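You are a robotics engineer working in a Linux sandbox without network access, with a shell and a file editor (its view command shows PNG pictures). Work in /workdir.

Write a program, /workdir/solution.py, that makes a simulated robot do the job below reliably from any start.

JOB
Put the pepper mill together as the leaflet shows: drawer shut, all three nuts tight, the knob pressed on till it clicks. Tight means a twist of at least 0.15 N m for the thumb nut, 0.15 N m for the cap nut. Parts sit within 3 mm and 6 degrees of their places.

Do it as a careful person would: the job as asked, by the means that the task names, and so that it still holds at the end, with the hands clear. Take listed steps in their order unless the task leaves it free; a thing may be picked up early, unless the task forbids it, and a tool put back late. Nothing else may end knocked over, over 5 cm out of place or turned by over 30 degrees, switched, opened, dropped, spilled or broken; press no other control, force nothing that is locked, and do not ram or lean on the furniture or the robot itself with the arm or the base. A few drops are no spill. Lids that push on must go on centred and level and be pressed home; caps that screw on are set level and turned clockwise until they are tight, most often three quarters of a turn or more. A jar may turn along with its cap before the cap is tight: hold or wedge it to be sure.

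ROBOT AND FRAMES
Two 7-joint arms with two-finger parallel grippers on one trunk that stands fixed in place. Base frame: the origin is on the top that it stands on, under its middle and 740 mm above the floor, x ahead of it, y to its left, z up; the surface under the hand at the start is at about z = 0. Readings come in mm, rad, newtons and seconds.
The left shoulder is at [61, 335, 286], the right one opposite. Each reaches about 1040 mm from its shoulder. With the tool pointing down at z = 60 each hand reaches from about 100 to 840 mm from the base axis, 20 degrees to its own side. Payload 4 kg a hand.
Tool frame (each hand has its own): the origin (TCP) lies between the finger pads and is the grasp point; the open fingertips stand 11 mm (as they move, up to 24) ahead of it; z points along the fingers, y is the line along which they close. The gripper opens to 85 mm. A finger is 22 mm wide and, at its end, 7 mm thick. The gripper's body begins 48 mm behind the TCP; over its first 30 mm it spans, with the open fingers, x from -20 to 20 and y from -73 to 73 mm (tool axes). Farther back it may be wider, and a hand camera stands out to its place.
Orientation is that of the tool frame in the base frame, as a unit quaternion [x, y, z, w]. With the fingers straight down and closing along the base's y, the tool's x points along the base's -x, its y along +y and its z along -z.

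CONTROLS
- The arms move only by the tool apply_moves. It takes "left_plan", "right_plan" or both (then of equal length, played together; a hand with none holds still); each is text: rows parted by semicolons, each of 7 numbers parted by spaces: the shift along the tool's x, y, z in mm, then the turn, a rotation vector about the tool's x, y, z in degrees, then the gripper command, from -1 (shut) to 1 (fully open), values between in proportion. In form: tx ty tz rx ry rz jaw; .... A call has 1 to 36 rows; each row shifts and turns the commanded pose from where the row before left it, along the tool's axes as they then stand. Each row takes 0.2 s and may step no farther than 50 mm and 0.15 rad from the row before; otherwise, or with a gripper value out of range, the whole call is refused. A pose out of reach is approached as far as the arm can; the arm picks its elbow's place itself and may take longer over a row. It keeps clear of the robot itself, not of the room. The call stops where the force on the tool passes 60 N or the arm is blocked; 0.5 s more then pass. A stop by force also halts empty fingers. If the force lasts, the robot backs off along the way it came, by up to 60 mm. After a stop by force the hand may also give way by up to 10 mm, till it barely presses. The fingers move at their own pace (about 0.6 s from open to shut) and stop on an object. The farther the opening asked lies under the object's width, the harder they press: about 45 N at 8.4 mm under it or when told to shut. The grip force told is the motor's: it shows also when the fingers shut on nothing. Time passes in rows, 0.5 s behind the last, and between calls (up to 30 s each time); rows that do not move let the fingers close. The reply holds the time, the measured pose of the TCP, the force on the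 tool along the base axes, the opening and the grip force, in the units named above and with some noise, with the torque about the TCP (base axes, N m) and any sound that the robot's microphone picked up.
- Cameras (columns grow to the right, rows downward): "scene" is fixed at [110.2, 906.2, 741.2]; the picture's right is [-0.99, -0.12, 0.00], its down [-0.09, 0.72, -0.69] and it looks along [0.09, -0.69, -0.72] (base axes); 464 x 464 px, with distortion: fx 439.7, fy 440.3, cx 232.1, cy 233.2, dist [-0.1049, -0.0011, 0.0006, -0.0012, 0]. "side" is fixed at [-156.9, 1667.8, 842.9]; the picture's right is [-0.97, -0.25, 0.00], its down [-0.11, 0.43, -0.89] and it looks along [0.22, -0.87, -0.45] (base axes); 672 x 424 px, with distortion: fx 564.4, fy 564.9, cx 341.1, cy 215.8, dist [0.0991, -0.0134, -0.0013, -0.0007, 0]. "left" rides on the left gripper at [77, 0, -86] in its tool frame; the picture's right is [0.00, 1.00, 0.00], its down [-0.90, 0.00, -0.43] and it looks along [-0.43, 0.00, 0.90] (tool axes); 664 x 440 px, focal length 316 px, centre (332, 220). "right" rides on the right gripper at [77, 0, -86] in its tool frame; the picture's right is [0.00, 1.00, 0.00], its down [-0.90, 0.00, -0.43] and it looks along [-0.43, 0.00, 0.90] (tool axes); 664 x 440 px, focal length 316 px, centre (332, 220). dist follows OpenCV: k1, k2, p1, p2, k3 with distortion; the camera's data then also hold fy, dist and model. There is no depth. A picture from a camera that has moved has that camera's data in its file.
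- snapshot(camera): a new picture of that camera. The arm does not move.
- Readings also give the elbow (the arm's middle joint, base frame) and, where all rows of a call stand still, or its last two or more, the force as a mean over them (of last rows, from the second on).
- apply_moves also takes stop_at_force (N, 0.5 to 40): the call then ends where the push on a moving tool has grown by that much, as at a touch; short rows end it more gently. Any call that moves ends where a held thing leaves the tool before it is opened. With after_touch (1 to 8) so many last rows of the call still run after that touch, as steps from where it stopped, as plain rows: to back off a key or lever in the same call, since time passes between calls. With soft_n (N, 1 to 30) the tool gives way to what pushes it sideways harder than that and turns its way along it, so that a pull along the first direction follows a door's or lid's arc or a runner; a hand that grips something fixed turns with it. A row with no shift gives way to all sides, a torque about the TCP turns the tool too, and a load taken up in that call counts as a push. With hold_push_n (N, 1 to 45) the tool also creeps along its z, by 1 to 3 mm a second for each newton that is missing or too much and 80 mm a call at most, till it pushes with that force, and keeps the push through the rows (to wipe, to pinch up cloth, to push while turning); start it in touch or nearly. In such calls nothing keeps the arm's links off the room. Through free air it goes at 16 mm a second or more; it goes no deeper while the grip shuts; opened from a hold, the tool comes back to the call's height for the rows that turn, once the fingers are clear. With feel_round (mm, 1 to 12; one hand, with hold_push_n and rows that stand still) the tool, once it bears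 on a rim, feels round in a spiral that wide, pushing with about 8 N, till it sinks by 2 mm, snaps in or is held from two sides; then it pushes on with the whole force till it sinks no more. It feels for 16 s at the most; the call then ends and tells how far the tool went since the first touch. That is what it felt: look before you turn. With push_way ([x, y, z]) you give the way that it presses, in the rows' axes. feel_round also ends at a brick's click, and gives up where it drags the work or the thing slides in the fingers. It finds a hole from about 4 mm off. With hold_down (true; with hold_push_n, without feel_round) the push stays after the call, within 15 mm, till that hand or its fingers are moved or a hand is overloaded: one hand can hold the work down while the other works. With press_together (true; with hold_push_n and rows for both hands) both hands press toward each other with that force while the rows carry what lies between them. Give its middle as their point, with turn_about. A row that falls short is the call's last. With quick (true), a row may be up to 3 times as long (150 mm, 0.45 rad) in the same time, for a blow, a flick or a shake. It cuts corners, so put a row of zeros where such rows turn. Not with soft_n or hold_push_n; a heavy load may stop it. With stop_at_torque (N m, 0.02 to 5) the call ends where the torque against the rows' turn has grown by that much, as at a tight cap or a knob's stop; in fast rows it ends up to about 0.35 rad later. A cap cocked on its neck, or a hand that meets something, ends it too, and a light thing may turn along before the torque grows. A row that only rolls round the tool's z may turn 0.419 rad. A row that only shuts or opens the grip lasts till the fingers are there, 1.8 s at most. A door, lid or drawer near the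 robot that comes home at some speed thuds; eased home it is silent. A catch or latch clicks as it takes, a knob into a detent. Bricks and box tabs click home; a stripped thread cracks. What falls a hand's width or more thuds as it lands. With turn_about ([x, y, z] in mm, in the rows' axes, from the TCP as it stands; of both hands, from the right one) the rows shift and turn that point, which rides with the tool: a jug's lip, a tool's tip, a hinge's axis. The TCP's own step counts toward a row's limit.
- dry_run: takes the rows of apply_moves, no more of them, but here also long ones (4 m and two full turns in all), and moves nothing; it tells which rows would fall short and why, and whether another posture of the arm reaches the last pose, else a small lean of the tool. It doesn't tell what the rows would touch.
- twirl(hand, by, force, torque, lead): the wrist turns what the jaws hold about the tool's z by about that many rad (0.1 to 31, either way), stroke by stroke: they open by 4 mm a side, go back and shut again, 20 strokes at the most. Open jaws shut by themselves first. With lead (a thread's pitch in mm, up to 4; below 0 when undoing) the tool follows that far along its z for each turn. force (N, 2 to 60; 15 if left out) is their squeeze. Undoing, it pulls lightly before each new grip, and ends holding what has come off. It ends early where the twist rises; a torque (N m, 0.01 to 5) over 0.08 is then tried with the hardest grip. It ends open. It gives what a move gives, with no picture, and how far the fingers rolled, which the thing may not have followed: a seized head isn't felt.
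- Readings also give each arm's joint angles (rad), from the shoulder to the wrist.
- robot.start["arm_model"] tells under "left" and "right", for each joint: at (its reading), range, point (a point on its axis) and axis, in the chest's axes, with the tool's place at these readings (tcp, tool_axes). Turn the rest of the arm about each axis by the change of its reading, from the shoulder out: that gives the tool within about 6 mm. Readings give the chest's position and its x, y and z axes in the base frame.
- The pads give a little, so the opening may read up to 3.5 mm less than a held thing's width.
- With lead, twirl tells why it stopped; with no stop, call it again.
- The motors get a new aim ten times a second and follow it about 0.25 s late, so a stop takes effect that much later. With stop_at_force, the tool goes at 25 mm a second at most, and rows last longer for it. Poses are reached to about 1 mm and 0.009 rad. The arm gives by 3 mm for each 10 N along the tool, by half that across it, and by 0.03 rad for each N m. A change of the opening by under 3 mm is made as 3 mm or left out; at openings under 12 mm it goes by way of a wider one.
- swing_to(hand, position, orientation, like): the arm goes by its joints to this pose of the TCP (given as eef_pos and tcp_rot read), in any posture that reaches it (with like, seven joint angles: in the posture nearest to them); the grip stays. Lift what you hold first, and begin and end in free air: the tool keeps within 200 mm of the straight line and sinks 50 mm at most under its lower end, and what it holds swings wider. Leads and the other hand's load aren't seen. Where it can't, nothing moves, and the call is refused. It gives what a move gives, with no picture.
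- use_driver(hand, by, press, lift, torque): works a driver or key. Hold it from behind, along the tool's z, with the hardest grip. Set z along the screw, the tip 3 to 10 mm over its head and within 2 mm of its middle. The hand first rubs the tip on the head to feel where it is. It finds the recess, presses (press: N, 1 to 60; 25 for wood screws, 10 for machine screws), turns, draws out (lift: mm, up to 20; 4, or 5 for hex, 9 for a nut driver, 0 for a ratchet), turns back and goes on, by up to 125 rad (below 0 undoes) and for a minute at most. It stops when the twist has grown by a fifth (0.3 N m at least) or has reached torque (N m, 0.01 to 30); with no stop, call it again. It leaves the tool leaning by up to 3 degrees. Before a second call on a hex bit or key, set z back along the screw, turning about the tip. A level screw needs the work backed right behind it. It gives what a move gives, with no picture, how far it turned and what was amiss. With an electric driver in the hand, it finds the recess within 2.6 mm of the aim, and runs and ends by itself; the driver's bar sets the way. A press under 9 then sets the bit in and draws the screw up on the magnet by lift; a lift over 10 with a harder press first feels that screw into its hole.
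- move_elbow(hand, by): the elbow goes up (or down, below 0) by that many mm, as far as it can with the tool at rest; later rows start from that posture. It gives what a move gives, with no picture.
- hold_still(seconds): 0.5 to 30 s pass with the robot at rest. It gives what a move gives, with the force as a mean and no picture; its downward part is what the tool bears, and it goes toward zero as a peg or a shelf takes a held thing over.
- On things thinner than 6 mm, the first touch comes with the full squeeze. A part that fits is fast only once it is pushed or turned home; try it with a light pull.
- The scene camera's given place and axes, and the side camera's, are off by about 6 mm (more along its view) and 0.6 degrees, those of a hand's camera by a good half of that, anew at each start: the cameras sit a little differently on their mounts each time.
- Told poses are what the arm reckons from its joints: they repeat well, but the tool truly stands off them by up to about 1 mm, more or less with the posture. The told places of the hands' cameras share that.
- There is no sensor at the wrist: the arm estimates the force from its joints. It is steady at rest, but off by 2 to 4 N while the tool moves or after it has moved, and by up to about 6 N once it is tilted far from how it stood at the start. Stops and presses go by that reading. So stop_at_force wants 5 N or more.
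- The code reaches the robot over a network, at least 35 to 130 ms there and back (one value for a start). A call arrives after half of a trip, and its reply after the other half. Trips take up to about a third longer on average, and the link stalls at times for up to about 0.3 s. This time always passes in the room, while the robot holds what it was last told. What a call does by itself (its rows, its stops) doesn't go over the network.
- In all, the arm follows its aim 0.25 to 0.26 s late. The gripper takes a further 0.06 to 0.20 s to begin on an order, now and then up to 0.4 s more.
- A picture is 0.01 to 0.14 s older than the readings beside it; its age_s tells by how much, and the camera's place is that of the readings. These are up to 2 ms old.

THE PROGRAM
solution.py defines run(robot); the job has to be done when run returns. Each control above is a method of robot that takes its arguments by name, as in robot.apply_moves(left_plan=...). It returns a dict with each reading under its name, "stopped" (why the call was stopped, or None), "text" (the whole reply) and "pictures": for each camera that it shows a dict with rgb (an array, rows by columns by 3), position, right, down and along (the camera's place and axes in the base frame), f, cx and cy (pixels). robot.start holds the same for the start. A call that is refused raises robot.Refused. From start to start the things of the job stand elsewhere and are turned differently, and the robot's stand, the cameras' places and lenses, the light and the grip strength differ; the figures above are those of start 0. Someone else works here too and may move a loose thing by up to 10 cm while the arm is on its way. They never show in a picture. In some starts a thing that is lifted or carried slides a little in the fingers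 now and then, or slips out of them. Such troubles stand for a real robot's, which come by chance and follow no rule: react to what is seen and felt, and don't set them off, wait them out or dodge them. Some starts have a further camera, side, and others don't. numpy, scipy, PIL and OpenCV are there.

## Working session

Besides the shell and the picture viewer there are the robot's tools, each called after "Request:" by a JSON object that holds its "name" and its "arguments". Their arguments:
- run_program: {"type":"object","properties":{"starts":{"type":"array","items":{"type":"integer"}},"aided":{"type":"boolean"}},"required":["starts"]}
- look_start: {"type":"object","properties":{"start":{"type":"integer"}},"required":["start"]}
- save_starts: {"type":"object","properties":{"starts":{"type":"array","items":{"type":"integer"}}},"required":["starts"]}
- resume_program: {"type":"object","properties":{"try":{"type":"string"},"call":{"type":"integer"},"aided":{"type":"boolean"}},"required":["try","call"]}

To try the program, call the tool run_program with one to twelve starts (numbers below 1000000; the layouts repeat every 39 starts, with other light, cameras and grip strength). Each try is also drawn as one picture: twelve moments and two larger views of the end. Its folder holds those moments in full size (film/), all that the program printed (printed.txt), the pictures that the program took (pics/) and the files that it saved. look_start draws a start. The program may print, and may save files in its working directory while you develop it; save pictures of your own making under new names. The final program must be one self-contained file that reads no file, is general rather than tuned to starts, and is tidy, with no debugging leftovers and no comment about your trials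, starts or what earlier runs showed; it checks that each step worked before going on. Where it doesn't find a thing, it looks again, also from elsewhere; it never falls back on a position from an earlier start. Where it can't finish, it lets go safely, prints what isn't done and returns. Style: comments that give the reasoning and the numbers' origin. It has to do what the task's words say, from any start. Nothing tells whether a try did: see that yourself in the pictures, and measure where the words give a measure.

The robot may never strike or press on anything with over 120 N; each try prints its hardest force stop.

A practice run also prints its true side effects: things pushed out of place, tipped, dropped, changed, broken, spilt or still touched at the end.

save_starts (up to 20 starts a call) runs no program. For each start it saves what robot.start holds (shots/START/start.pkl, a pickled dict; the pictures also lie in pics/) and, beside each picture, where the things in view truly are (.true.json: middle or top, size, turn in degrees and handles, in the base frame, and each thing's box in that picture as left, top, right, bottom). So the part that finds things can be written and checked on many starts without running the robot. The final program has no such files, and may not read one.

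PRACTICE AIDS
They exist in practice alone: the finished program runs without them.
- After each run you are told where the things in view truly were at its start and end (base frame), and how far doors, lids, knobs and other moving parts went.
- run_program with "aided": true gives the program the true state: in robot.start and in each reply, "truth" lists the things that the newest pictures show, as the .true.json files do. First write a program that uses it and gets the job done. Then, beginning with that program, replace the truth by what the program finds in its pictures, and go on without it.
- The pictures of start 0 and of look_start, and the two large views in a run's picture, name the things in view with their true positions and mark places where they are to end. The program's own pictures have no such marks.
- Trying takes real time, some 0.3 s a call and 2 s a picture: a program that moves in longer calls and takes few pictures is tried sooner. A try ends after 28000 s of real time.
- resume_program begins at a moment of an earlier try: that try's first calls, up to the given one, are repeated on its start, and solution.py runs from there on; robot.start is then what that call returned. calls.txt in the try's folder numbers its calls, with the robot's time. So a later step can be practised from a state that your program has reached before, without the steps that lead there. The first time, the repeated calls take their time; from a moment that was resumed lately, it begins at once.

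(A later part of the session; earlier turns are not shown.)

```bash
cd /workdir; wc -l src/*.py dev/*.py; cat src/00_head.py src/10_shape.py src/15_parts.py
```

```text
    84 src/00_head.py
   140 src/10_shape.py
   121 src/15_parts.py
   169 src/20_view.py
   140 src/30_arm.py
   303 src/40_hand.py
   213 src/50_spot.py
   248 src/60_find.py
   213 src/70_handle.py
   448 src/80_steps.py
    44 src/90_run.py
     9 dev/a3.py
    29 dev/ba.py
    53 dev/base0.py
    36 dev/c1.py
    10 dev/c2.py
     9 dev/c3.py
    10 dev/c4.py
    24 dev/d1.py
    15 dev/d10.py
    22 dev/d11.py
    21 dev/d12.py
    12 dev/d13.py
    27 dev/d14.py
    30 dev/d15.py
    36 dev/d2.py
    31 dev/d3.py
    28 dev/d4.py
    17 dev/d5.py
    12 dev/d6.py
    16 dev/d7.py
    12 dev/d8.py
    21 dev/d9.py
    33 dev/dims.py
    29 dev/dims2.py
    20 dev/drawlay.py
    87 dev/fake.py
    38 dev/kin0.py
    25 dev/l1.py
    20 dev/l2.py
    13 dev/lay.py
    59 dev/logwrap.py
    13 dev/mont.py
    14 dev/nut.py
    25 dev/replay.py
    47 dev/s1.py
    10 dev/s2.py
    20 dev/s3.py
     9 dev/show.py
     6 dev/smoke.py
    49 dev/t1.py
    84 dev/t2.py
    41 dev/t3.py
    26 dev/t4.py
    53 dev/t5.py
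    51 dev/t6.py
    69 dev/u.py
    34 dev/why.py
  3478 total
import copy
import heapq
import itertools
from collections import namedtuple
from contextlib import contextmanager, suppress

import cv2
import numpy as np
from scipy import ndimage
from scipy.spatial.distance import cdist
from scipy.spatial.transform import Rotation

HANDS = ("left", "right")
X, Y, Z = np.eye(3)


# ----------------------------------------------------------------------------
# Poses: 4 x 4 matrices, in mm and (where given as numbers) degrees
# ----------------------------------------------------------------------------

def pose(place=(0, 0, 0), axes=np.eye(3)):
    T = np.eye(4)
    T[:3, :3], T[:3, 3] = axes, place
    return T


def shift(x=0.0, y=0.0, z=0.0):
    return pose((x, y, z))


def turn(axis, degrees):
    return pose(axes=Rotation.from_rotvec(np.radians(degrees) * np.asarray(axis)).as_matrix())


def nudge(step):
    """The pose of a small step: three mm and a rotation vector in rad."""
    return pose(step[:3], Rotation.from_rotvec(step[3:]).as_matrix())


def step_of(T):
    return np.r_[T[:3, 3], Rotation.from_matrix(T[:3, :3]).as_rotvec()]


def inv(T):
    return pose(-T[:3, :3].T @ T[:3, 3], T[:3, :3].T)


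def carry(T, points):
    return np.asarray(points, float) @ T[:3, :3].T + T[:3, 3]


def norm(v):
    return np.sqrt(np.square(v).sum(-1))


def unit(v):
    v = np.asarray(v, float)
    return v / np.maximum(norm(v), 1e-9)[..., None]


def heading(v):
    return np.degrees(np.arctan2(v[1], v[0]))


def wrap(degrees, period=360.0):
    return (degrees + period / 2) % period - period / 2


def lean(T):
    """Degrees between a pose's z and straight up."""
    return np.degrees(np.arccos(np.clip(T[2, 2], -1, 1)))


def standing(x, y, yaw=0.0, z=0.0):
    return shift(x, y, z) @ turn(Z, yaw)


def yaw_of(T):
    return heading(T[:3, 0])


def tool_down(place, yaw, tilt=0.0):
    """Fingers down, the camera's side of the hand toward the heading yaw; a tilt swings them that way."""
    return pose(place) @ turn(Z, yaw) @ turn(X, 180) @ turn(Y, tilt)


# ----------------------------------------------------------------------------
# Shapes: what the pictures are compared with
# ----------------------------------------------------------------------------

class Piece:
    """A profile of (r, z) corners swept round a rectangle of half sizes a, b.

    With a = b = 0 that is a turned part, with a thin profile a box. The
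    profile runs outward along the bottom, up the outside and back in.
    """
    CELL = 0.1  # mm: the raster of the profile, for the inside test

    def __init__(self, profile, a=0.0, b=0.0, at=np.eye(4), hole=False):
        self.profile, self.half = np.array(profile, float), np.array([a, b])
        self.at, self.back, self.hole = at, inv(at), hole
        self.low = np.array([0.0, self.profile[:, 1].min() - self.CELL])
        cells = np.round((self.profile - self.low) / self.CELL).astype(np.int32)
        self.raster = np.zeros(cells.max(0)[::-1] + 2, np.uint8)
        cv2.fillPoly(self.raster, [cells], 1)

    def inside(self, points):
        p = carry(self.back, points)
        r = norm(np.maximum(np.abs(p[..., :2]) - self.half, 0))
        rows, cols = self.raster.shape
        row = np.clip((p[..., 2] - self.low[1]) / self.CELL + 0.5, 0, rows - 1).astype(int)
        return self.raster[row, np.minimum(r / self.CELL + 0.5, cols - 1).astype(int)] > 0

    def outline(self, count):
        """Points of the rectangle, the outward way at each, and that of the facet after it."""
        if self.half.any():
            per = 2 if self.profile[:, 0].max() < 0.1 else 5
            angles = np.concatenate([np.linspace(k, k + 1, per) for k in range(4)]) * np.pi / 2
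            base = np.repeat([[1, 1], [-1, 1], [-1, -1], [1, -1]], per, 0) * self.half
        else:
            angles = np.arange(count) * 2 * np.pi / count
            base = np.zeros((count, 2))
        between = (angles + np.r_[angles[1:], 2 * np.pi]) / 2
        ways = [np.c_[np.cos(a), np.sin(a), 0 * a] for a in (angles, between)]
        return np.c_[base, 0 * angles], ways[0], ways[1]

    def corners(self, count=12):
        base, out, _ = self.outline(count)
        return carry(self.at, [base + r * out + z * Z for r, z in self.profile])

    def edges(self, spacing):
        """Samples of all facet edges: point, direction and the normals on both sides."""
        count = 4 * int(np.clip(self.profile[:, 0].max() * np.pi / 2 / spacing, 6, 16))
        base, out, facet = self.outline(count)
        rings = [base + r * out + z * Z for r, z in self.profile]
        run = unit(np.roll(self.profile, -1, 0) - self.profile)
        normals = [dz * facet - dr * Z for dr, dz in run]
        lines = []
        for i, (r, _) in enumerate(self.profile):
            ring, above = rings[i], rings[(i + 1) % len(rings)]
            if r > 0:
                lines += zip(ring, np.roll(ring, -1, 0), normals[i - 1], normals[i])
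            if abs(run[i, 1]) > 0.01 and max(r, self.profile[(i + 1) % len(rings), 0]) > 0:
                every = 2 if len(ring) == 8 else 1  # a box's corner is one sharp edge
                lines += list(zip(ring, above, np.roll(normals[i], every, 0), normals[i]))[every - 1::every]
        samples, owed = [], 0.0
        for p, q, n1, n2 in lines:
            owed += norm(q - p) / spacing
            n = max(round(owed), 0)
            owed -= n
            samples += [(p + (q - p) * (k + 0.5) / n, unit(q - p), n1, n2) for k in range(n)]
        samples = np.array(samples) @ self.at[:3, :3].T
        samples[:, 0] += self.at[:3, 3]
        return samples


def box(x0, x1, y0, y1, z0, z1, r=0.0, hole=False):
    """A box, its edges rounded by r."""
    if r:
        arc = [(r * np.sin(a) + 0.01, r - r * np.cos(a)) for a in np.radians([0, 30, 60, 90])]
    else:
        arc = [(0.01, 0)]
    profile = [(0, z0)] + [(d, z0 + h) for d, h in arc] + [(d, z1 - h) for d, h in arc[::-1]] + [(0, z1)]
    return Piece(profile, (x1 - x0) / 2 - r, (y1 - y0) / 2 - r, shift((x0 + x1) / 2, (y0 + y1) / 2), hole)


def rod(r, z0, z1, x=0.0, hole=False):
    return Piece([(0, z0), (r, z0), (r, z1), (0, z1)], at=shift(x), hole=hole)


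class Shape:
    """Pieces joined, with holes taken out; z = 0 is where it stands."""

    def __init__(self, pieces, spacing=1.5):
        self.solids = [p for p in pieces if not p.hole]
        self.holes = [p for p in pieces if p.hole]
        # Neighbouring rings of corners span convex slabs, which together give its silhouette.
        self.slabs = [np.r_[a, b] for rings in (p.corners() for p in self.solids) for a, b in zip(rings, rings[1:])
                      if norm((a - b).mean(0)) > 0.5]
        self.hull = np.concatenate([p.corners().reshape(-1, 3) for p in self.solids])
        self.low, self.high = self.hull.min(0), self.hull.max(0)
        self.middle = (self.low + self.high) / 2
        cells = self.low + (self.high - self.low) * (np.indices((24, 24, 24)).reshape(3, -1).T + 0.5) / 24
        self.bulk = cells[self.inside(cells)].mean(0)
        self.radius = norm(self.hull - self.bulk).max()
        kept = []
        for piece in pieces:
            samples = piece.edges(spacing)
            within = samples[:, 0] - 0.25 * (samples[:, 2] + samples[:, 3])
            covered = np.zeros(len(samples), bool)
            for other in self.solids if piece.hole else pieces:
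                if other is not piece:
                    covered |= other.inside(within)
            samples = samples[covered == piece.hole]
            sharp = (samples[:, 2] * samples[:, 3]).sum(1) < 0.6
            kept.append((samples, sharp, np.full(len(samples), piece.hole)))
        self.samples, self.sharp, self.of_hole = (np.concatenate(c) for c in zip(*kept))
        points = self.samples[:, 0]
        self.sparse = points[np.unique(np.round(points / 14), axis=0, return_index=True)[1]]

    def inside(self, points):
        found = np.any([p.inside(points) for p in self.solids], 0)
        for hole in self.holes:
            found &= ~hole.inside(points)
        return found

    def hides(self, points, eye):
        """Whether the shape stands between each point and the eye (all in its own frame)."""
        way = unit(eye - points) + 1e-9
        t0, t1 = (self.low - points) / way, (self.high - points) / way
        near = np.maximum(np.minimum(t0, t1).max(1), 1.0)
        far = np.minimum(np.maximum(t0, t1).min(1), norm(eye - points))
        hidden = far > near
        t = near[hidden, None] + (far - near)[hidden, None] * np.linspace(0.01, 0.99, 24) ** 1.5
        hidden[hidden] = self.inside(points[hidden, None] + t[..., None] * way[hidden, None]).any(1)
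        return hidden

    def seen_edges(self, eye):
        """Points and directions of the outline and the sharp edges that show from the eye."""
        point, along, n1, n2 = self.samples.transpose(1, 0, 2)
        front1, front2 = ((eye - point) * n1).sum(1) > 0, ((eye - point) * n2).sum(1) > 0
        shown = np.where(self.of_hole, self.sharp, (front1 != front2) | (self.sharp & front1))
        shown[shown] = ~self.hides((point + 0.15 * (n1 + n2))[shown], eye)
        return point[shown], along[shown]


# ----------------------------------------------------------------------------
# The mill: its parts as measured in close pictures, their places as the leaflet shows them
# ----------------------------------------------------------------------------

POST_X, POST_TOP = 46.0, 121.0   # the two threaded posts, in the case's frame
SHAFT_FOOT, SHAFT_TOP = 56.0, 147.0
SQUARE_FOOT, SQUARE_TOP = 127.0, 136.0  # the shaft's 7 mm square, which takes the crank
CRANK_REACH = 68.0               # from the square hole to the knob's pin
RUN_DOWN = 6.0                   # a nut rests this high on its thread's first turn; the pitch is 1 mm


def case_shape():
    posts = [Piece([(0, 70), (6.9, 70), (6.9, 73.2), (2.9, 73.2), (2.9, 119.5), (1.8, POST_TOP), (0, POST_TOP)],
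                   at=shift(x)) for x in (-POST_X, POST_X)]
    seat = Piece([(0, 51.7), (15.9, 51.7), (15.9, 57.8), (20.9, 57.8), (20.9, 70), (0, 70)], hole=True)
    return Shape([box(-62, 62, -62, 62, 0, 10, 2), box(-55, -43, -55, 55, 10, 52), box(43, 55, -55, 55, 10, 52),
                  box(-44, 44, 43, 55, 10, 52), box(-59, 59, -59, 59, 52, 70),
                  seat, rod(23.7, 69.6, 70, hole=True)] + posts, 2.5)


def drawer_shape():
    wall = [(0, 0), (3.4, 0), (4.8, 0.6), (5.4, 2), (5.4, 33.2), (5.1, 34.2), (4.4, 34.9), (3.4, 35.2), (2, 35.2),
            (1, 34.9), (0.3, 34.2), (0.11, 33.2), (0.11, 4), (0, 4)]
    knob = [(0, 42), (4.2, 42), (4.2, 51), (8.6, 51), (8.6, 60.5), (7.1, 62), (0, 62)]
    return Shape([Piece(wall, 36.6, 42.7, shift(0, 13.9)), box(-49, 49, -42, -34.2, 0, 39.6, 2),
                  Piece(knob, at=shift(z=21) @ turn(X, 90))], 2.5)


def shaft_shape():
    """The square is drawn round: it is too small and shiny to be seen, and is felt for instead."""
    return turned((0, 0), (12.5, 0), (13.5, 1), (13.5, 6), (6, 22.5), (5, 25), (5, 71), (4, 71), (4, 80),
                  (2.9, 80), (2.9, 90), (2, 91), (0, 91))


def bridge_shape():
    return Shape([box(-57, 57, -11, 11, 0, 10), rod(5.65, 0, 10, hole=True),
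                  rod(3.7, 0, 10, POST_X, hole=True), rod(3.7, 0, 10, -POST_X, hole=True)])


def crank_shape():
    pin = Piece([(0, 9), (2.9, 9), (2.9, 22.6), (1.8, 24), (0, 24)], at=shift(CRANK_REACH))
    return Shape([box(-11, 11, -11, 11, 0, 9), box(10, CRANK_REACH, -6.8, 6.8, 0, 8.9), rod(9.9, 0, 9, CRANK_REACH),
                  pin, box(-3.9, 3.9, -3.9, 3.9, 0, 9, hole=True)], 1.2)


def turned(*profile):
    return Shape([Piece(profile)], 1.2 if max(profile)[0] < 15 else 1.8)


# A place for the fingers: the middle of where they touch, the width there, and the line along which
# they close (None: any line across a turned part).
Hold = namedtuple("Hold", "point width across", defaults=[None])

# A way to lie on the table after a fall: tipped about an own axis by so many degrees. Turned back
# by the second angle and let go, the part comes to stand, or at least to lie on its side.
Rest = namedtuple("Rest", "axis tipped back")
UPRIGHT, ON_SIDE, ON_HEAD = Rest(Y, 0, 0), Rest(Y, 90, 90), Rest(Y, 180, 90)


class Part:
    """One loose part: what it is like, where it belongs and where it was last seen."""

    def __init__(self, name, shape, colour, symmetry, goal, holds, tips, ledges=(), rests=()):
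        self.name, self.shape, self.rests = name, shape, [UPRIGHT, *rests]
        self.colour, self.fill = colour  # the colour's name, and the share of its outline that shows in it
        self.symmetry = symmetry  # degrees after which it looks the same again; 0 if it is round
        self.goal = goal          # its final pose in the case's frame
        self.holds = holds        # it is fitted by the first, from above
        self.tips = tips          # the fingertips then end at this height on it, clear of what lies under it
        self.ledges = ledges      # heights of its foot at which it may catch on its way down
        self.pose = None          # where it was last seen
        self.found = False        # whether it is taken to be there still
        self.seen_from = np.inf   # mm from which that was; a nearer picture tells it better
        self.unsure = name == "case"  # how it lies, or which way it faces, is yet to be settled by close looks
        self.wound = 0.0          # rad by which a nut has been turned down
        self.seat = None          # once it is on the mill, its pose in the case's frame
        self.done = False         # home, and for a nut tight


def mill_parts():
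    """The parts by name, in the leaflet's order."""
    ring = turned((14.3, 0), (19.5, 0), (19.9, 1), (19.9, 19), (19.4, 22), (16.7, 22), (14.3, 8.8))
    hopper = turned((20.7, 0), (24.5, 0), (24.5, 11), (34, 27.6), (35.3, 28), (35.7, 28.8), (35.5, 29.4),
                    (35.1, 29.8), (34.5, 30), (33.7, 29.6), (33.3, 28.8), (20.7, 11.6))
    thumb = turned((3.1, 0), (7.5, 0), (7.5, 3), (10.85, 4.3), (10.85, 13), (9.95, 14), (3.1, 14))
    spacer = turned((5.2, 0), (8.9, 0), (8.9, 17), (5.2, 17))
    cap = turned((3.3, 0), (8.1, 0), (10.8, 2.8), (10.8, 12.5), (8.4, 17), (4, 18.7), (0, 19), (0, 13), (3.3, 13))
    knob = turned((3.2, 0), (7.5, 0), (7.5, 2), (12.9, 12.4), (12.9, 22.8), (11, 26), (6.5, 30), (0, 30), (0, 16),
                  (3.2, 16))
    on_shaft = (SHAFT_TOP, SQUARE_TOP, SQUARE_FOOT)
    parts = [
        # The case is held with one finger in the burr's seat and one outside its top, or by a post.
        Part("case", case_shape(), ("warm", 0.7), 360, np.eye(4),
             [Hold((0, y, 65), 41.8, Y) for y in (38.1, -38.1)] + [Hold((x, 0, 88), 6, X) for x in (46, -46)], 60),
        Part("drawer", drawer_shape(), ("warm", 0.92), 360, shift(0, -20.8, 10),
             [Hold((0, -57.5, 21), 17.2, X)] + [Hold((x, 5, 22), 5.4, X) for x in (39.3, -39.3)]
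             + [Hold((x, 10, 17.6), 35.2, Z) for x in (36, -36)] + [Hold((0, -57.5, 21), 17.2, Z)],
             14, [], [Rest(Y, 85, 85), Rest(-Y, 85, 85)]),
        Part("ring burr", ring, ("steel", 0.45), 0, shift(z=58), [Hold((0, 0, 11), 40)], 12, [70],
             [ON_SIDE, ON_HEAD]),
        Part("shaft", shaft_shape(), ("steel", 0.65), 0, shift(z=SHAFT_FOOT), [Hold((0, 0, 48), 10)], 54, [80, 66],
             [Rest(Y, 97, 97)]),
        Part("hopper", hopper, ("brass", 0.6), 0, shift(z=70), [Hold((0, 0, 28.5), 72), Hold((0, 0, 4), 49)], 21,
             [80], [Rest(Y, 68, 68), Rest(Y, 180, 112)]),
        Part("bridge", bridge_shape(), ("black", 0.95), 180, shift(z=100),
             [Hold((x, 0, 6), 22, Y) for x in (0, 45, -45)] + [Hold((20, 0, 5), 10, Z)],
             2, [*on_shaft, POST_TOP], [Rest(X, 90, 45)]),
        *(Part(f"thumb nut {k}", thumb, ("brass", 0.9), 0, shift(x, 0, 110), [Hold((0, 0, 9), 21.8)], 4.5,
               [POST_TOP], [ON_SIDE, ON_HEAD]) for k, x in ((1, POST_X), (2, -POST_X))),
        Part("spacer", spacer, ("blue", 0.6), 0, shift(z=110), [Hold((0, 0, 8.5), 17.8)], 3, on_shaft, [ON_SIDE]),
        Part("crank", crank_shape(), ("red", 0.9), 360, shift(z=SQUARE_FOOT),
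             [Hold((0, 0, 5), 22, Y), Hold((35, 0, 5), 14, Y), Hold((35, 0, 4.5), 9, Z), Hold((CRANK_REACH, 0, 17), 6)],
             1.8, on_shaft[:2], [Rest(X, 90, 45), Rest(-X, 90, 45), Rest(Y, 169, 98)]),
        Part("cap nut", cap, ("black", 0.95), 0, shift(z=SQUARE_TOP), [Hold((0, 0, 8), 21.8)], 4, [SHAFT_TOP],
             [Rest(Y, 46, 46), ON_SIDE, Rest(Y, 118, 28), ON_HEAD]),
        Part("knob", knob, ("wood", 0.9), 0, shift(CRANK_REACH, 0, SQUARE_TOP), [Hold((0, 0, 17), 26)], 9, [151],
             [Rest(Y, 67, 67), ON_SIDE, Rest(Y, 136, 46), ON_HEAD]),
    ]
    return {part.name: part for part in parts}
```

```bash
cd /workdir; cat src/80_steps.py src/90_run.py
```

```text
# ----------------------------------------------------------------------------
# Where the mill is built, and how the two hands share it
# ----------------------------------------------------------------------------

DRAWER_OUT = 106.0  # mm from home at which the drawer's back is just clear of the case's foot
CAGE = 26.0         # an opening that leaves the crank's 20 mm end a little play


def drawer_at(room, out, up):
    return room.case.pose @ shift(0, -out, up) @ room.parts["drawer"].goal


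def turning_grip(hand, part, T):
    """The tool's pose round a nut. Strokes go half a turn clockwise, so the wrist starts wound the other way."""
    yaw = heading(T[:3, 3] - hand.arm.shoulder) + 75
    return tool_down(T[:3, 3] + part.tips * Z, yaw) @ shift(z=-tip_ahead(part.holds[0].width))


def sweep(hand, part):
    """The postures of an arm that rolls its hand all round over a nut's place; None if it can't."""
    Q, usable = hand.arm.solve(turning_grip(hand, part, hand.room.case.pose @ part.goal), spare=0.06)
    Q = np.repeat(Q, 25, 0)
    Q[:, 6] = np.linspace(-3, 3, 25)
    mill = [hand.room.case, *hand.room.fitted()]
    return Q if usable[0] and hand.room.clearance(hand, Q, gripper_balls(34), mill).min() > 5 else None


def turners(room, nut):
    """The hands that can turn a nut, the better first. Turning swings the elbow some 200 mm to either side."""
    ranked = []
    for hand in room.hands:
        Q = sweep(hand, nut)
        if Q is not None:
            points = hand.arm.chain(Q[:1])[0][0]
            wall, reach = from_leaflet(points[3], room.leaflet), norm(points[6, :2] - points[0, :2])
            if wall > 250:
                ranked.append((max(350 - wall, 0) + abs(reach - 450) / 2, hand.name, hand))
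    return [hand for *_, hand in sorted(ranked)]


def crank_plan(room, first=0.0):
    """Who turns the cap nut, the crank's heading on the case meanwhile, and the other tool's pose on the crank."""
    cap, crank = room.parts["cap nut"], room.parts["crank"]
    grips = [shift(CRANK_REACH) @ turn(Z, aside) @ tool_down((-4, 0, -2), 180, tilt) @ shift(z=-tip_ahead(CAGE))
             for tilt in (80, 72, 88) for aside in (0, 20, -20)]
    ways = list(itertools.product(first + np.arange(-180, 180, 15), grips))
    tools = np.array([room.case.pose @ crank.goal @ turn(Z, yaw) @ grip for yaw, grip in ways])
    for turner in turners(room, cap):
        holder, balls = room.other(turner), gripper_balls(CAGE + 20)
        rated = [holder.rate(tools @ shift(z=-back), balls, [room.case, *room.fitted()]) for back in (0, NEAR)]
        centres, radii = holder.arm.balls(rated[0][0], gripper_balls(CAGE))
        apart = (from_balls(centres, *turner.arm.balls(sweep(turner, cap), gripper_balls(34))) - radii).min(1)
        gap = np.min([apart, rated[0][1], rated[1][1]], 0)
        cost = [abs(yaw - first) + 30 * (yaw != first) for yaw, _ in ways] + 3 * np.maximum(15 - gap, 0)
        if gap.max() > 4:
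            return turner, *ways[np.where(gap > 4, cost, np.inf).argmin()]
    return None


def in_the_way(room, T):
    """The loose parts in the drawer's lane before that pose of the case, or too close to be taken once it is there."""
    parts = []
    for part in room.resting([room.case]):
        points = carry(inv(T) @ part.pose, part.shape.sparse)
        if (part.name != "drawer" and from_box(points, *LANE).min() < 12
                or T is not room.case.pose and from_box(points, *FOOT).min() < (45 if part.symmetry else 25)):
            parts.append(part)
    return parts


def workable(room, T):
    """Whether every step can be done with the case in that pose."""
    case, drawer = room.case, room.parts["drawer"]
    grasp = fitting_grasps(drawer)[0]
    if room.from_furniture(carry(T, block((-55, 0, 55), (-196, -130, -62, 0, 62), (10, 60)))).min() < 20:
        return False
    with room.supposing({case: T, **dict.fromkeys(in_the_way(room, T))}):
        tools = [drawer_at(room, out, up) @ grasp.tool for out, up in ((DRAWER_OUT, 0), (0, 0), (-DRAWER_OUT, 132))]
        return (any(np.isfinite(reach_in(hand, drawer, tools, grasp.width, [case])).all() for hand in room.hands)
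                and all(turners(room, room.parts[f"thumb nut {k}"]) for k in (1, 2)) and crank_plan(room) is not None)


def berths(room):
    """Poses of the case in which the mill can be built, from the least work to get it there to the most."""
    here = room.case.pose
    places = np.r_[[here[:3, 3]], block(np.arange(150, 520, 30), np.arange(-240, 241, 30), [0])]
    stretch = np.max([np.abs(norm(places[:, :2] - hand.arm.shoulder[:2]) - 480) for hand in room.hands], 0)
    free = room.from_furniture(places)
    usable = (stretch < 195) & (free > 85) & (from_table_edge(room, places) > 50)
    cramped = np.maximum(stretch - 150, 0) / 12 + np.maximum(120 - free, 0) / 20
    options = [(cramped[0] + 4 * len(in_the_way(room, here)), here)] if stretch[0] < 205 else []
    for k, yaw in itertools.product(np.flatnonzero(usable), range(-180, 180, 30)):
        T = standing(*places[k, :2], yaw_of(here) + yaw)
        work = 8 + cramped[k] + norm(places[k] - here[:3, 3]) / 100 + abs(yaw) / 90 + 4 * len(in_the_way(room, T))
        options.append((work + room.whim(1)[0] / 4, T))
    return (T for _, T in sorted(options, key=lambda option: option[0]) if workable(room, T))


def case_carrier(room, T):
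    """A hand and a grip that can take the case where it stands and set it down in that pose."""
    with room.supposing(dict.fromkeys(in_the_way(room, T))):
        for hand, grasp, _ in ranked_grasps(room, room.case):
            if np.isfinite(reach_in(hand, room.case, [T @ grasp.tool], grasp.width)[0]):
                return hand, grasp
    return None


def make_room(room):
    """Brings the case to where both hands can work on it, if it isn't there, and clears the drawer's lane."""
    for _ in range(10):
        if room.berth is None or np.abs(room.berth - room.case.pose)[:3].sum() < 20 \
                and abs(yaw_of(inv(room.berth) @ room.case.pose)) < 10:
            room.berth = next((T for T in berths(room) if T is room.case.pose or case_carrier(room, T)), None)
        if room.berth is None:
            break
        parts = in_the_way(room, room.berth)
        if parts:
            restage(room, parts[room.chance.integers(len(parts))])
        elif room.berth is room.case.pose:
            return
        else:
            T, room.berth = room.berth, None
            carrier = case_carrier(room, T)
            if carrier:
                take(room, carrier[0], room.case, carrier[1])
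                put_down(room, carrier[0], T)
    raise Trouble("no place where the drawer can go into the case")


# ----------------------------------------------------------------------------
# The leaflet's steps. Each can be run again after a miss and goes on from where things stand.
# ----------------------------------------------------------------------------

TWIST = 0.33  # N m: the 0.15 asked for, with a margin for the wrist's reading, which is off by up to 0.15

# Where to try next when a part catches on an edge: rings 0.7 mm apart, which is about the parts' play.
PECKS = [radius * np.array([np.cos(angle), np.sin(angle), 0])
         for radius, count in ((0.7, 5), (1.4, 8), (2.1, 8)) for angle in np.arange(count) * 2 * np.pi / count]


def sight_work(room, hand, place=None):
    """One picture shows both the case and the load, so that the camera's own error drops out between them."""
    view = hand.look(place)
    sits = sight_load(hand, view)
    sight_case(room, view)
    if not sits:
        raise Trouble(f"the {hand.load.name} has slid in the fingers")


def come_off(part, why):
    part.seat, part.found, part.unsure, part.done, part.wound = None, False, True, False, 0.0
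    return Trouble(f"the {part.name} {why}")


def slide_drawer(room):
    drawer = room.parts["drawer"]
    if drawer.seat is None:
        make_room(room)
        hand = fetch(room, drawer, lambda held: [drawer_at(room, DRAWER_OUT, 0)])

        def at(out, up):
            return drawer_at(room, out, up) @ inv(hand.held)

        hand.go(at(-DRAWER_OUT, 132))  # from before the case its camera sees too little of it
        sight_work(room, hand)
        hand.go(at(DRAWER_OUT, 75))
        # The opening is 7 mm higher than the drawer's body and 2.4 mm higher than its front.
        if not sight_load(hand, hand.look(at(DRAWER_OUT, 3.5))):
            raise Trouble("the drawer has slid in the fingers")
        hand.line(at(DRAWER_OUT - 3, 3.5))
        if not hand.line(at(60, 3.5), 3, stop_at_force=7):
            hand.line(at(DRAWER_OUT, 3.5), 10)
            room.case.unsure = True
            raise Trouble("the drawer has caught")
        hand.line(at(14, 1), 6)
        hand.line(at(-1, 0.8), 2)
        let_go(hand)
        room.set_seat(drawer, drawer.goal)
        hand.way_out, room.berth = hand.aim[:3, 3] + 60 * Z, None
    shut_drawer(room)


def shut_drawer(room):
    """Looks whether the drawer is home, and if it isn't, pushes it there by its knob."""
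    drawer, mill = room.parts["drawer"], [room.case, *room.fitted()]
    grasp = fitting_grasps(drawer)[0]
    hand = min(room.hands, key=lambda h: reach_in(h, drawer, [drawer.pose @ grasp.tool], grasp.width, mill)[0])
    drawer.done = False
    for _ in range(3):
        hand.go(drawer.pose @ grasp.tool @ shift(z=-60))
        hand.fingers(60)
        view = hand.look()
        sight_case(room, view)
        seat = sight_fitted(room, view, drawer, (0.3, 8, 0, 0, 0, 0),
                            [shift(y=-out) @ drawer.goal for out in range(0, 60, 6)])
        if seat is None:
            room.case.unsure = True
            raise come_off(drawer, "is not in the case")
        room.set_seat(drawer, seat)
        if drawer.goal[1, 3] - seat[1, 3] < 1.2:
            drawer.done = True
            return
        hand.fingers(grasp.width + SPARE)
        hand.line(drawer.pose @ grasp.tool, 4, stop_at_force=10)
        hand.fingers(0)
        hand.line(drawer_at(room, -1.5, 0) @ grasp.tool, 2)
        hand.fingers(grasp.width + SPARE)
    raise Trouble("the drawer does not shut")


def lower(hand, goal, within):
    """Lowers the load toward a pose by touch, trying beside where it catches; how high over it that ends."""
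    centre = aside = np.zeros(3)
    lowest, pecks = np.inf, None
    for count in range(26):
        # The crank's square has 7 degrees of play, so its tries are also turned a little.
        twist = 4 * ((count + 1) % 3 - 1) if hand.load.name == "crank" else 0
        tool = pose(aside) @ goal @ turn(Z, twist) @ inv(hand.held)
        hand.line(shift(z=hand.aim[2, 3] - tool[2, 3] + (4 if count else -3)) @ tool)
        hand.line(shift(z=-3) @ tool, 1.2, stop_at_force=6)
        height = hand.tool[2, 3] - tool[2, 3]
        if height < within:
            return height
        if height < lowest - 2.5:  # past one edge and on the next
            lowest, centre, pecks = height, aside, itertools.cycle(PECKS)
        aside = centre + next(pecks)
    raise Trouble(f"the {hand.load.name} catches {height:.0f} mm over its place")


def bring(room, part, seat, within=2.5):
    """Fetches a part and lowers it on the mill. seat() is its pose on the case, by the latest picture."""
    def goals(held):  # a round part is so turned that the fingers close across the line of the posts
        spins = [0] if part.symmetry == 360 else np.array([0, 180]) - (0 if part.symmetry else yaw_of(inv(held)))
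        return [room.case.pose @ seat() @ turn(Z, spin) for spin in spins]

    hand = fetch(room, part, goals)
    k = reach_in(hand, part, goals(hand.held) @ inv(hand.held), hand.gripped, [room.case, *room.fitted()]).argmin()

    def at(height):
        T = goals(hand.held)[k]
        return shift(z=height - T[2, 3]) @ T @ inv(hand.held)

    top = max(carry(p.pose, p.shape.hull)[:, 2].max() for p in [room.case, *room.fitted()])
    hand.go(at(top + 20))
    sight_work(room, hand)
    sight_work(room, hand, at(part.ledges[0] + 8))
    return hand, lower(hand, goals(hand.held)[k], within)


def leave(room, hand, seat):
    """Lets go of a part on the mill and looks whether it stays as it should."""
    part = hand.load
    let_go(hand, 10)
    room.set_seat(part, seat)
    hand.back_out()
    view = hand.look()
    sight_case(room, view)
    # The crank's end hangs down. One picture tells a height only to about 2 mm; the next ledge is 9 mm up.
    droops = (0, 8) if part.name == "crank" else (0,)
    seen = sight_fitted(room, view, part, (1, 1, 1.5, 2, 3, 3 * bool(part.symmetry)), [seat @ turn(Y, a) for a in droops])
    if seen is None or norm((inv(seat) @ seen)[:3, 3]) > 4.5 or lean(seen) > 8 + max(droops):
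        raise come_off(part, "does not sit as it should")


def on_shaft(room, part, yaw=0.0):
    """A part's place on the case, but centred on the shaft's top as that stands."""
    return standing(*room.parts["shaft"].seat[:2, 3], yaw, part.goal[2, 3])


def stack(room, name):
    """The parts that are simply set in or on: ring burr, shaft, hopper, bridge and spacer."""
    part = room.parts[name]

    def seat():
        return on_shaft(room, part) if SHAFT_TOP in part.ledges else part.goal

    if part.seat is None:
        leave(room, bring(room, part, seat)[0], seat())
    part.done = True


def start_nut(room, nut):
    def seat():
        return on_shaft(room, nut) if SHAFT_TOP in nut.ledges else nut.goal

    if nut.seat is None:
        hand, height = bring(room, nut, seat, RUN_DOWN + 2.5)
        leave(room, hand, shift(z=height) @ seat())


def screw_down(room, hand, nut, tight=True):
    """Turns a nut down till it is tight, or else only till it is nearly on its seat."""
    whole, stopped = 2 * np.pi * RUN_DOWN, ""
    for _ in range(9):
        hand.go(turning_grip(hand, nut, nut.pose) @ shift(z=-30))
        hand.fingers(34)
        view, before = hand.look(), room.case.pose
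        sight_case(room, view, nut.goal)
        seen = sight_fitted(room, view, nut, (0.4, 0.4, 3, 0, 0, 0))
        if seen is None:
            raise come_off(nut, "is not on its thread")
        # The twist is proven by the wrist's reading, by the hardest grip slipping (at 0.3 to 0.4 N m), or by
        # the whole mill turning along on the table (at about 0.45 N m).
        proven = "torque asked" in stopped or "too hard" in stopped or yaw_of(inv(before) @ room.case.pose) < -8
        nut.done = proven and nut.wound > whole - 8 and seen[2, 3] - nut.goal[2, 3] < 3
        if nut.done or not tight and nut.wound > whole - 5.5:
            return
        if not hand.line(turning_grip(hand, nut, nut.pose), 4, stop_at_force=10):
            raise Trouble(f"the fingers met something on their way to the {nut.name}")
        reply = hand.call("twirl", hand=hand.name, force=30, torque=TWIST, lead=1.0,
                          by=float(np.clip(whole + (6 if tight else -4.5) - nut.wound, 1 + 4 * tight, 31)))
        hand.aim, hand.asked, stopped = hand.tool, hand.opening, reply["stopped"] or ""
        nut.wound += reply["fingers rolled"]
        left = max(whole - nut.wound, 0) / (2 * np.pi)
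        room.set_seat(nut, shift(z=nut.goal[2, 3] + left - nut.seat[2, 3]) @ nut.seat)
    raise Trouble(f"the {nut.name} does not get tight")


def thumb_nuts(room):
    """The bridge rocks on the hopper's rim, so the first nut is only drawn tight when the second is down too."""
    first, second = room.parts["thumb nut 1"], room.parts["thumb nut 2"]
    for nut, tight in ((first, False), (second, True), (first, True)):
        if not nut.done:
            start_nut(room, nut)
            hands = turners(room, nut)
            if not hands:
                raise Trouble(f"no hand has room to turn the {nut.name}")
            screw_down(room, hands[0], nut, tight)


def set_square(room, hand, yaw):
    """Feels for the flats of the shaft's square and turns them to that heading on the case."""
    def at(angle, back=0.0):
        place = carry(room.parts["shaft"].pose, (0, 0, SQUARE_FOOT + 2.5 - SHAFT_FOOT))
        return tool_down(place, angle) @ shift(z=-tip_ahead(8) - back)

    middle = angle = heading(room.case.pose[:3, 3] - hand.arm.shoulder)
    guesses, misfit = middle + np.arange(-45, 45), np.zeros(90)
    hand.go(at(angle, NEAR))
    hand.fingers(20)
    sight_case(room, hand.look())
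    for _ in range(8):
        if not hand.line(at(angle), 5, stop_at_force=10):
            raise Trouble("the fingers met something on their way to the shaft")
        hand.fingers(0)
        if hand.opening < 7.5:  # across the flats, within 4 degrees
            hand.line(at(angle + wrap(yaw_of(room.case.pose) + yaw - angle, 90)))
            return hand.fingers(20)
        off = np.radians(guesses - angle)
        misfit = misfit / 2 + (7 * (np.abs(np.cos(off)) + np.abs(np.sin(off))) - hand.opening) ** 2
        angle = guesses[misfit.argmin()]
        hand.fingers(20)
    raise Trouble("the flats of the shaft's square are not to be felt")


def planned(room, first=0.0):
    plan = crank_plan(room, first)
    if plan is None:
        raise Trouble("the hands have no room to hold the crank and turn the cap nut")
    return plan


def fit_crank(room):
    crank = room.parts["crank"]
    if crank.seat is None:
        hand, yaw, _ = planned(room)
        set_square(room, hand, yaw)
        leave(room, bring(room, crank, lambda: on_shaft(room, crank, yaw))[0], on_shaft(room, crank, yaw))
    crank.done = True


def turn_crank(room, wanted):
    """Looks at the crank and turns it by its hub to the heading wanted(present heading)."""
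    crank, hand = room.parts["crank"], planned(room)[0]
    for _ in range(6):
        # Rolling by rows swings the elbow out, so the way is made in parts, each about the arm's own bearing.
        by = np.clip(wrap(wanted(yaw_of(crank.seat)) - yaw_of(crank.seat)), -70, 70)
        bearing = heading(crank.pose[:3, 3] - hand.arm.shoulder)
        grasp = min(fitting_grasps(crank), key=lambda g: abs(wrap(yaw_of(crank.pose @ g.tool) + by / 2 - bearing)))
        hand.go(crank.pose @ grasp.tool @ shift(z=-NEAR - 10))
        hand.fingers(50)
        view = hand.look()
        sight_case(room, view)
        before, now = yaw_of(crank.seat), sight_crank(room, view)
        room.set_seat(crank, on_shaft(room, crank, now))
        by = np.clip(wrap(wanted(now) - now), -70, 70)
        if abs(by) < 2:
            return
        if abs(wrap(now - before)) < 15 and hand.line(crank.pose @ grasp.tool, 5, stop_at_force=10):
            hand.fingers(grasp.width - 4)
            hand.line(crank.pose @ turn(Z, by) @ grasp.tool)
            hand.fingers(40)
    raise Trouble("the crank does not turn")


def fit_cap(room):
    """The shaft would turn along with the cap nut, so the other hand's fingers stand round the crank's end."""
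    cap, crank = room.parts["cap nut"], room.parts["crank"]
    if cap.done:
        return
    start_nut(room, cap)
    turn_crank(room, lambda now: planned(room, now)[1])
    turner, _, grip = planned(room, yaw_of(crank.seat))
    holder = room.other(turner)
    holder.go(crank.pose @ grip @ shift(z=-NEAR))
    holder.fingers(CAGE + 20)
    if not holder.line(crank.pose @ grip, 4, stop_at_force=10):
        raise Trouble("the fingers met something on their way to the crank's end")
    holder.fingers(CAGE)
    holder.steadying = True
    try:
        screw_down(room, turner, cap)
    finally:
        holder.steadying = False
        holder.fingers(CAGE + 20)
        turner.park(holder.joints[None])
        holder.back_out()


def fit_knob(room):
    """The crank is first laid along the bridge, as the leaflet draws it."""
    knob, crank = room.parts["knob"], room.parts["crank"]

    def seat():
        return crank.seat @ inv(crank.goal) @ knob.goal

    if knob.seat is None:
        turn_crank(room, lambda now: 0.0)
        room.heard = ""
        hand, height = bring(room, knob, seat, 10)
        leave(room, hand, shift(z=height) @ seat())
    # Along the knob's sides the pads would slide, so the shut fingertips press on its top.
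    for force in (28, 38):  # push fits take 24 N at the most
        if "snap" not in room.heard:
            hand = min(turners(room, room.parts["cap nut"]) or room.hands, key=lambda h: h.parked)
            top = carry(room.case.pose @ seat(), (0, 0, knob.shape.high[2]))
            tool = tool_down(top, heading(top - hand.arm.shoulder)) @ shift(z=-tip_ahead(0))
            hand.go(tool @ shift(z=-NEAR))
            hand.fingers(0)
            hand.line(tool @ shift(z=-12), 10)
            hand.line(tool @ shift(z=force / 2), 1, stop_at_force=force)  # the arm gives 3 mm for 10 N
            hand.back_out()
    if "snap" not in room.heard:
        raise Trouble("the knob has not clicked")
    room.set_seat(knob, seat())
    knob.done = True


def attempt(room, step, *arguments, tries=10):
    """Runs a step. After a miss the hands set down what they hold, lost parts are sought, and it runs again."""
    for room.misses in range(tries):
        try:
            for hand in room.hands:
                if hand.load:
                    unload(room, hand)
            if room.leaflet is not None:
                locate(room)
            return step(room, *arguments)
        except Trouble as trouble:
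            print(f"{step.__name__}: {trouble}")
    raise Stuck(f"{tries} tries at {step.__name__} have failed")


def build(room):
    attempt(room, first_look, tries=2)
    # A hand that can't get all round the case where it first stands is calibrated once it has been moved.
    for step in (calibrate, make_room, calibrate, slide_drawer):
        attempt(room, step)
    for name in ("ring burr", "shaft", "hopper", "bridge"):
        attempt(room, stack, name)
    attempt(room, thumb_nuts)
    attempt(room, stack, "spacer")
    for step in (fit_crank, fit_cap, fit_knob, shut_drawer):
        attempt(room, step)


def run(robot):
    room = Room(robot)
    try:
        build(room)
    except Stuck as why:
        print(f"Stopping, as {why}. Not done:",
              ", ".join(p.name for p in room.parts.values() if not p.done and p is not room.case))
    for hand in room.hands:
        try:
            if hand.load:
                unload(room, hand)
            hand.park(room.other(hand).joints[None])
        except (Trouble, Stuck) as trouble:
            print(trouble)
```

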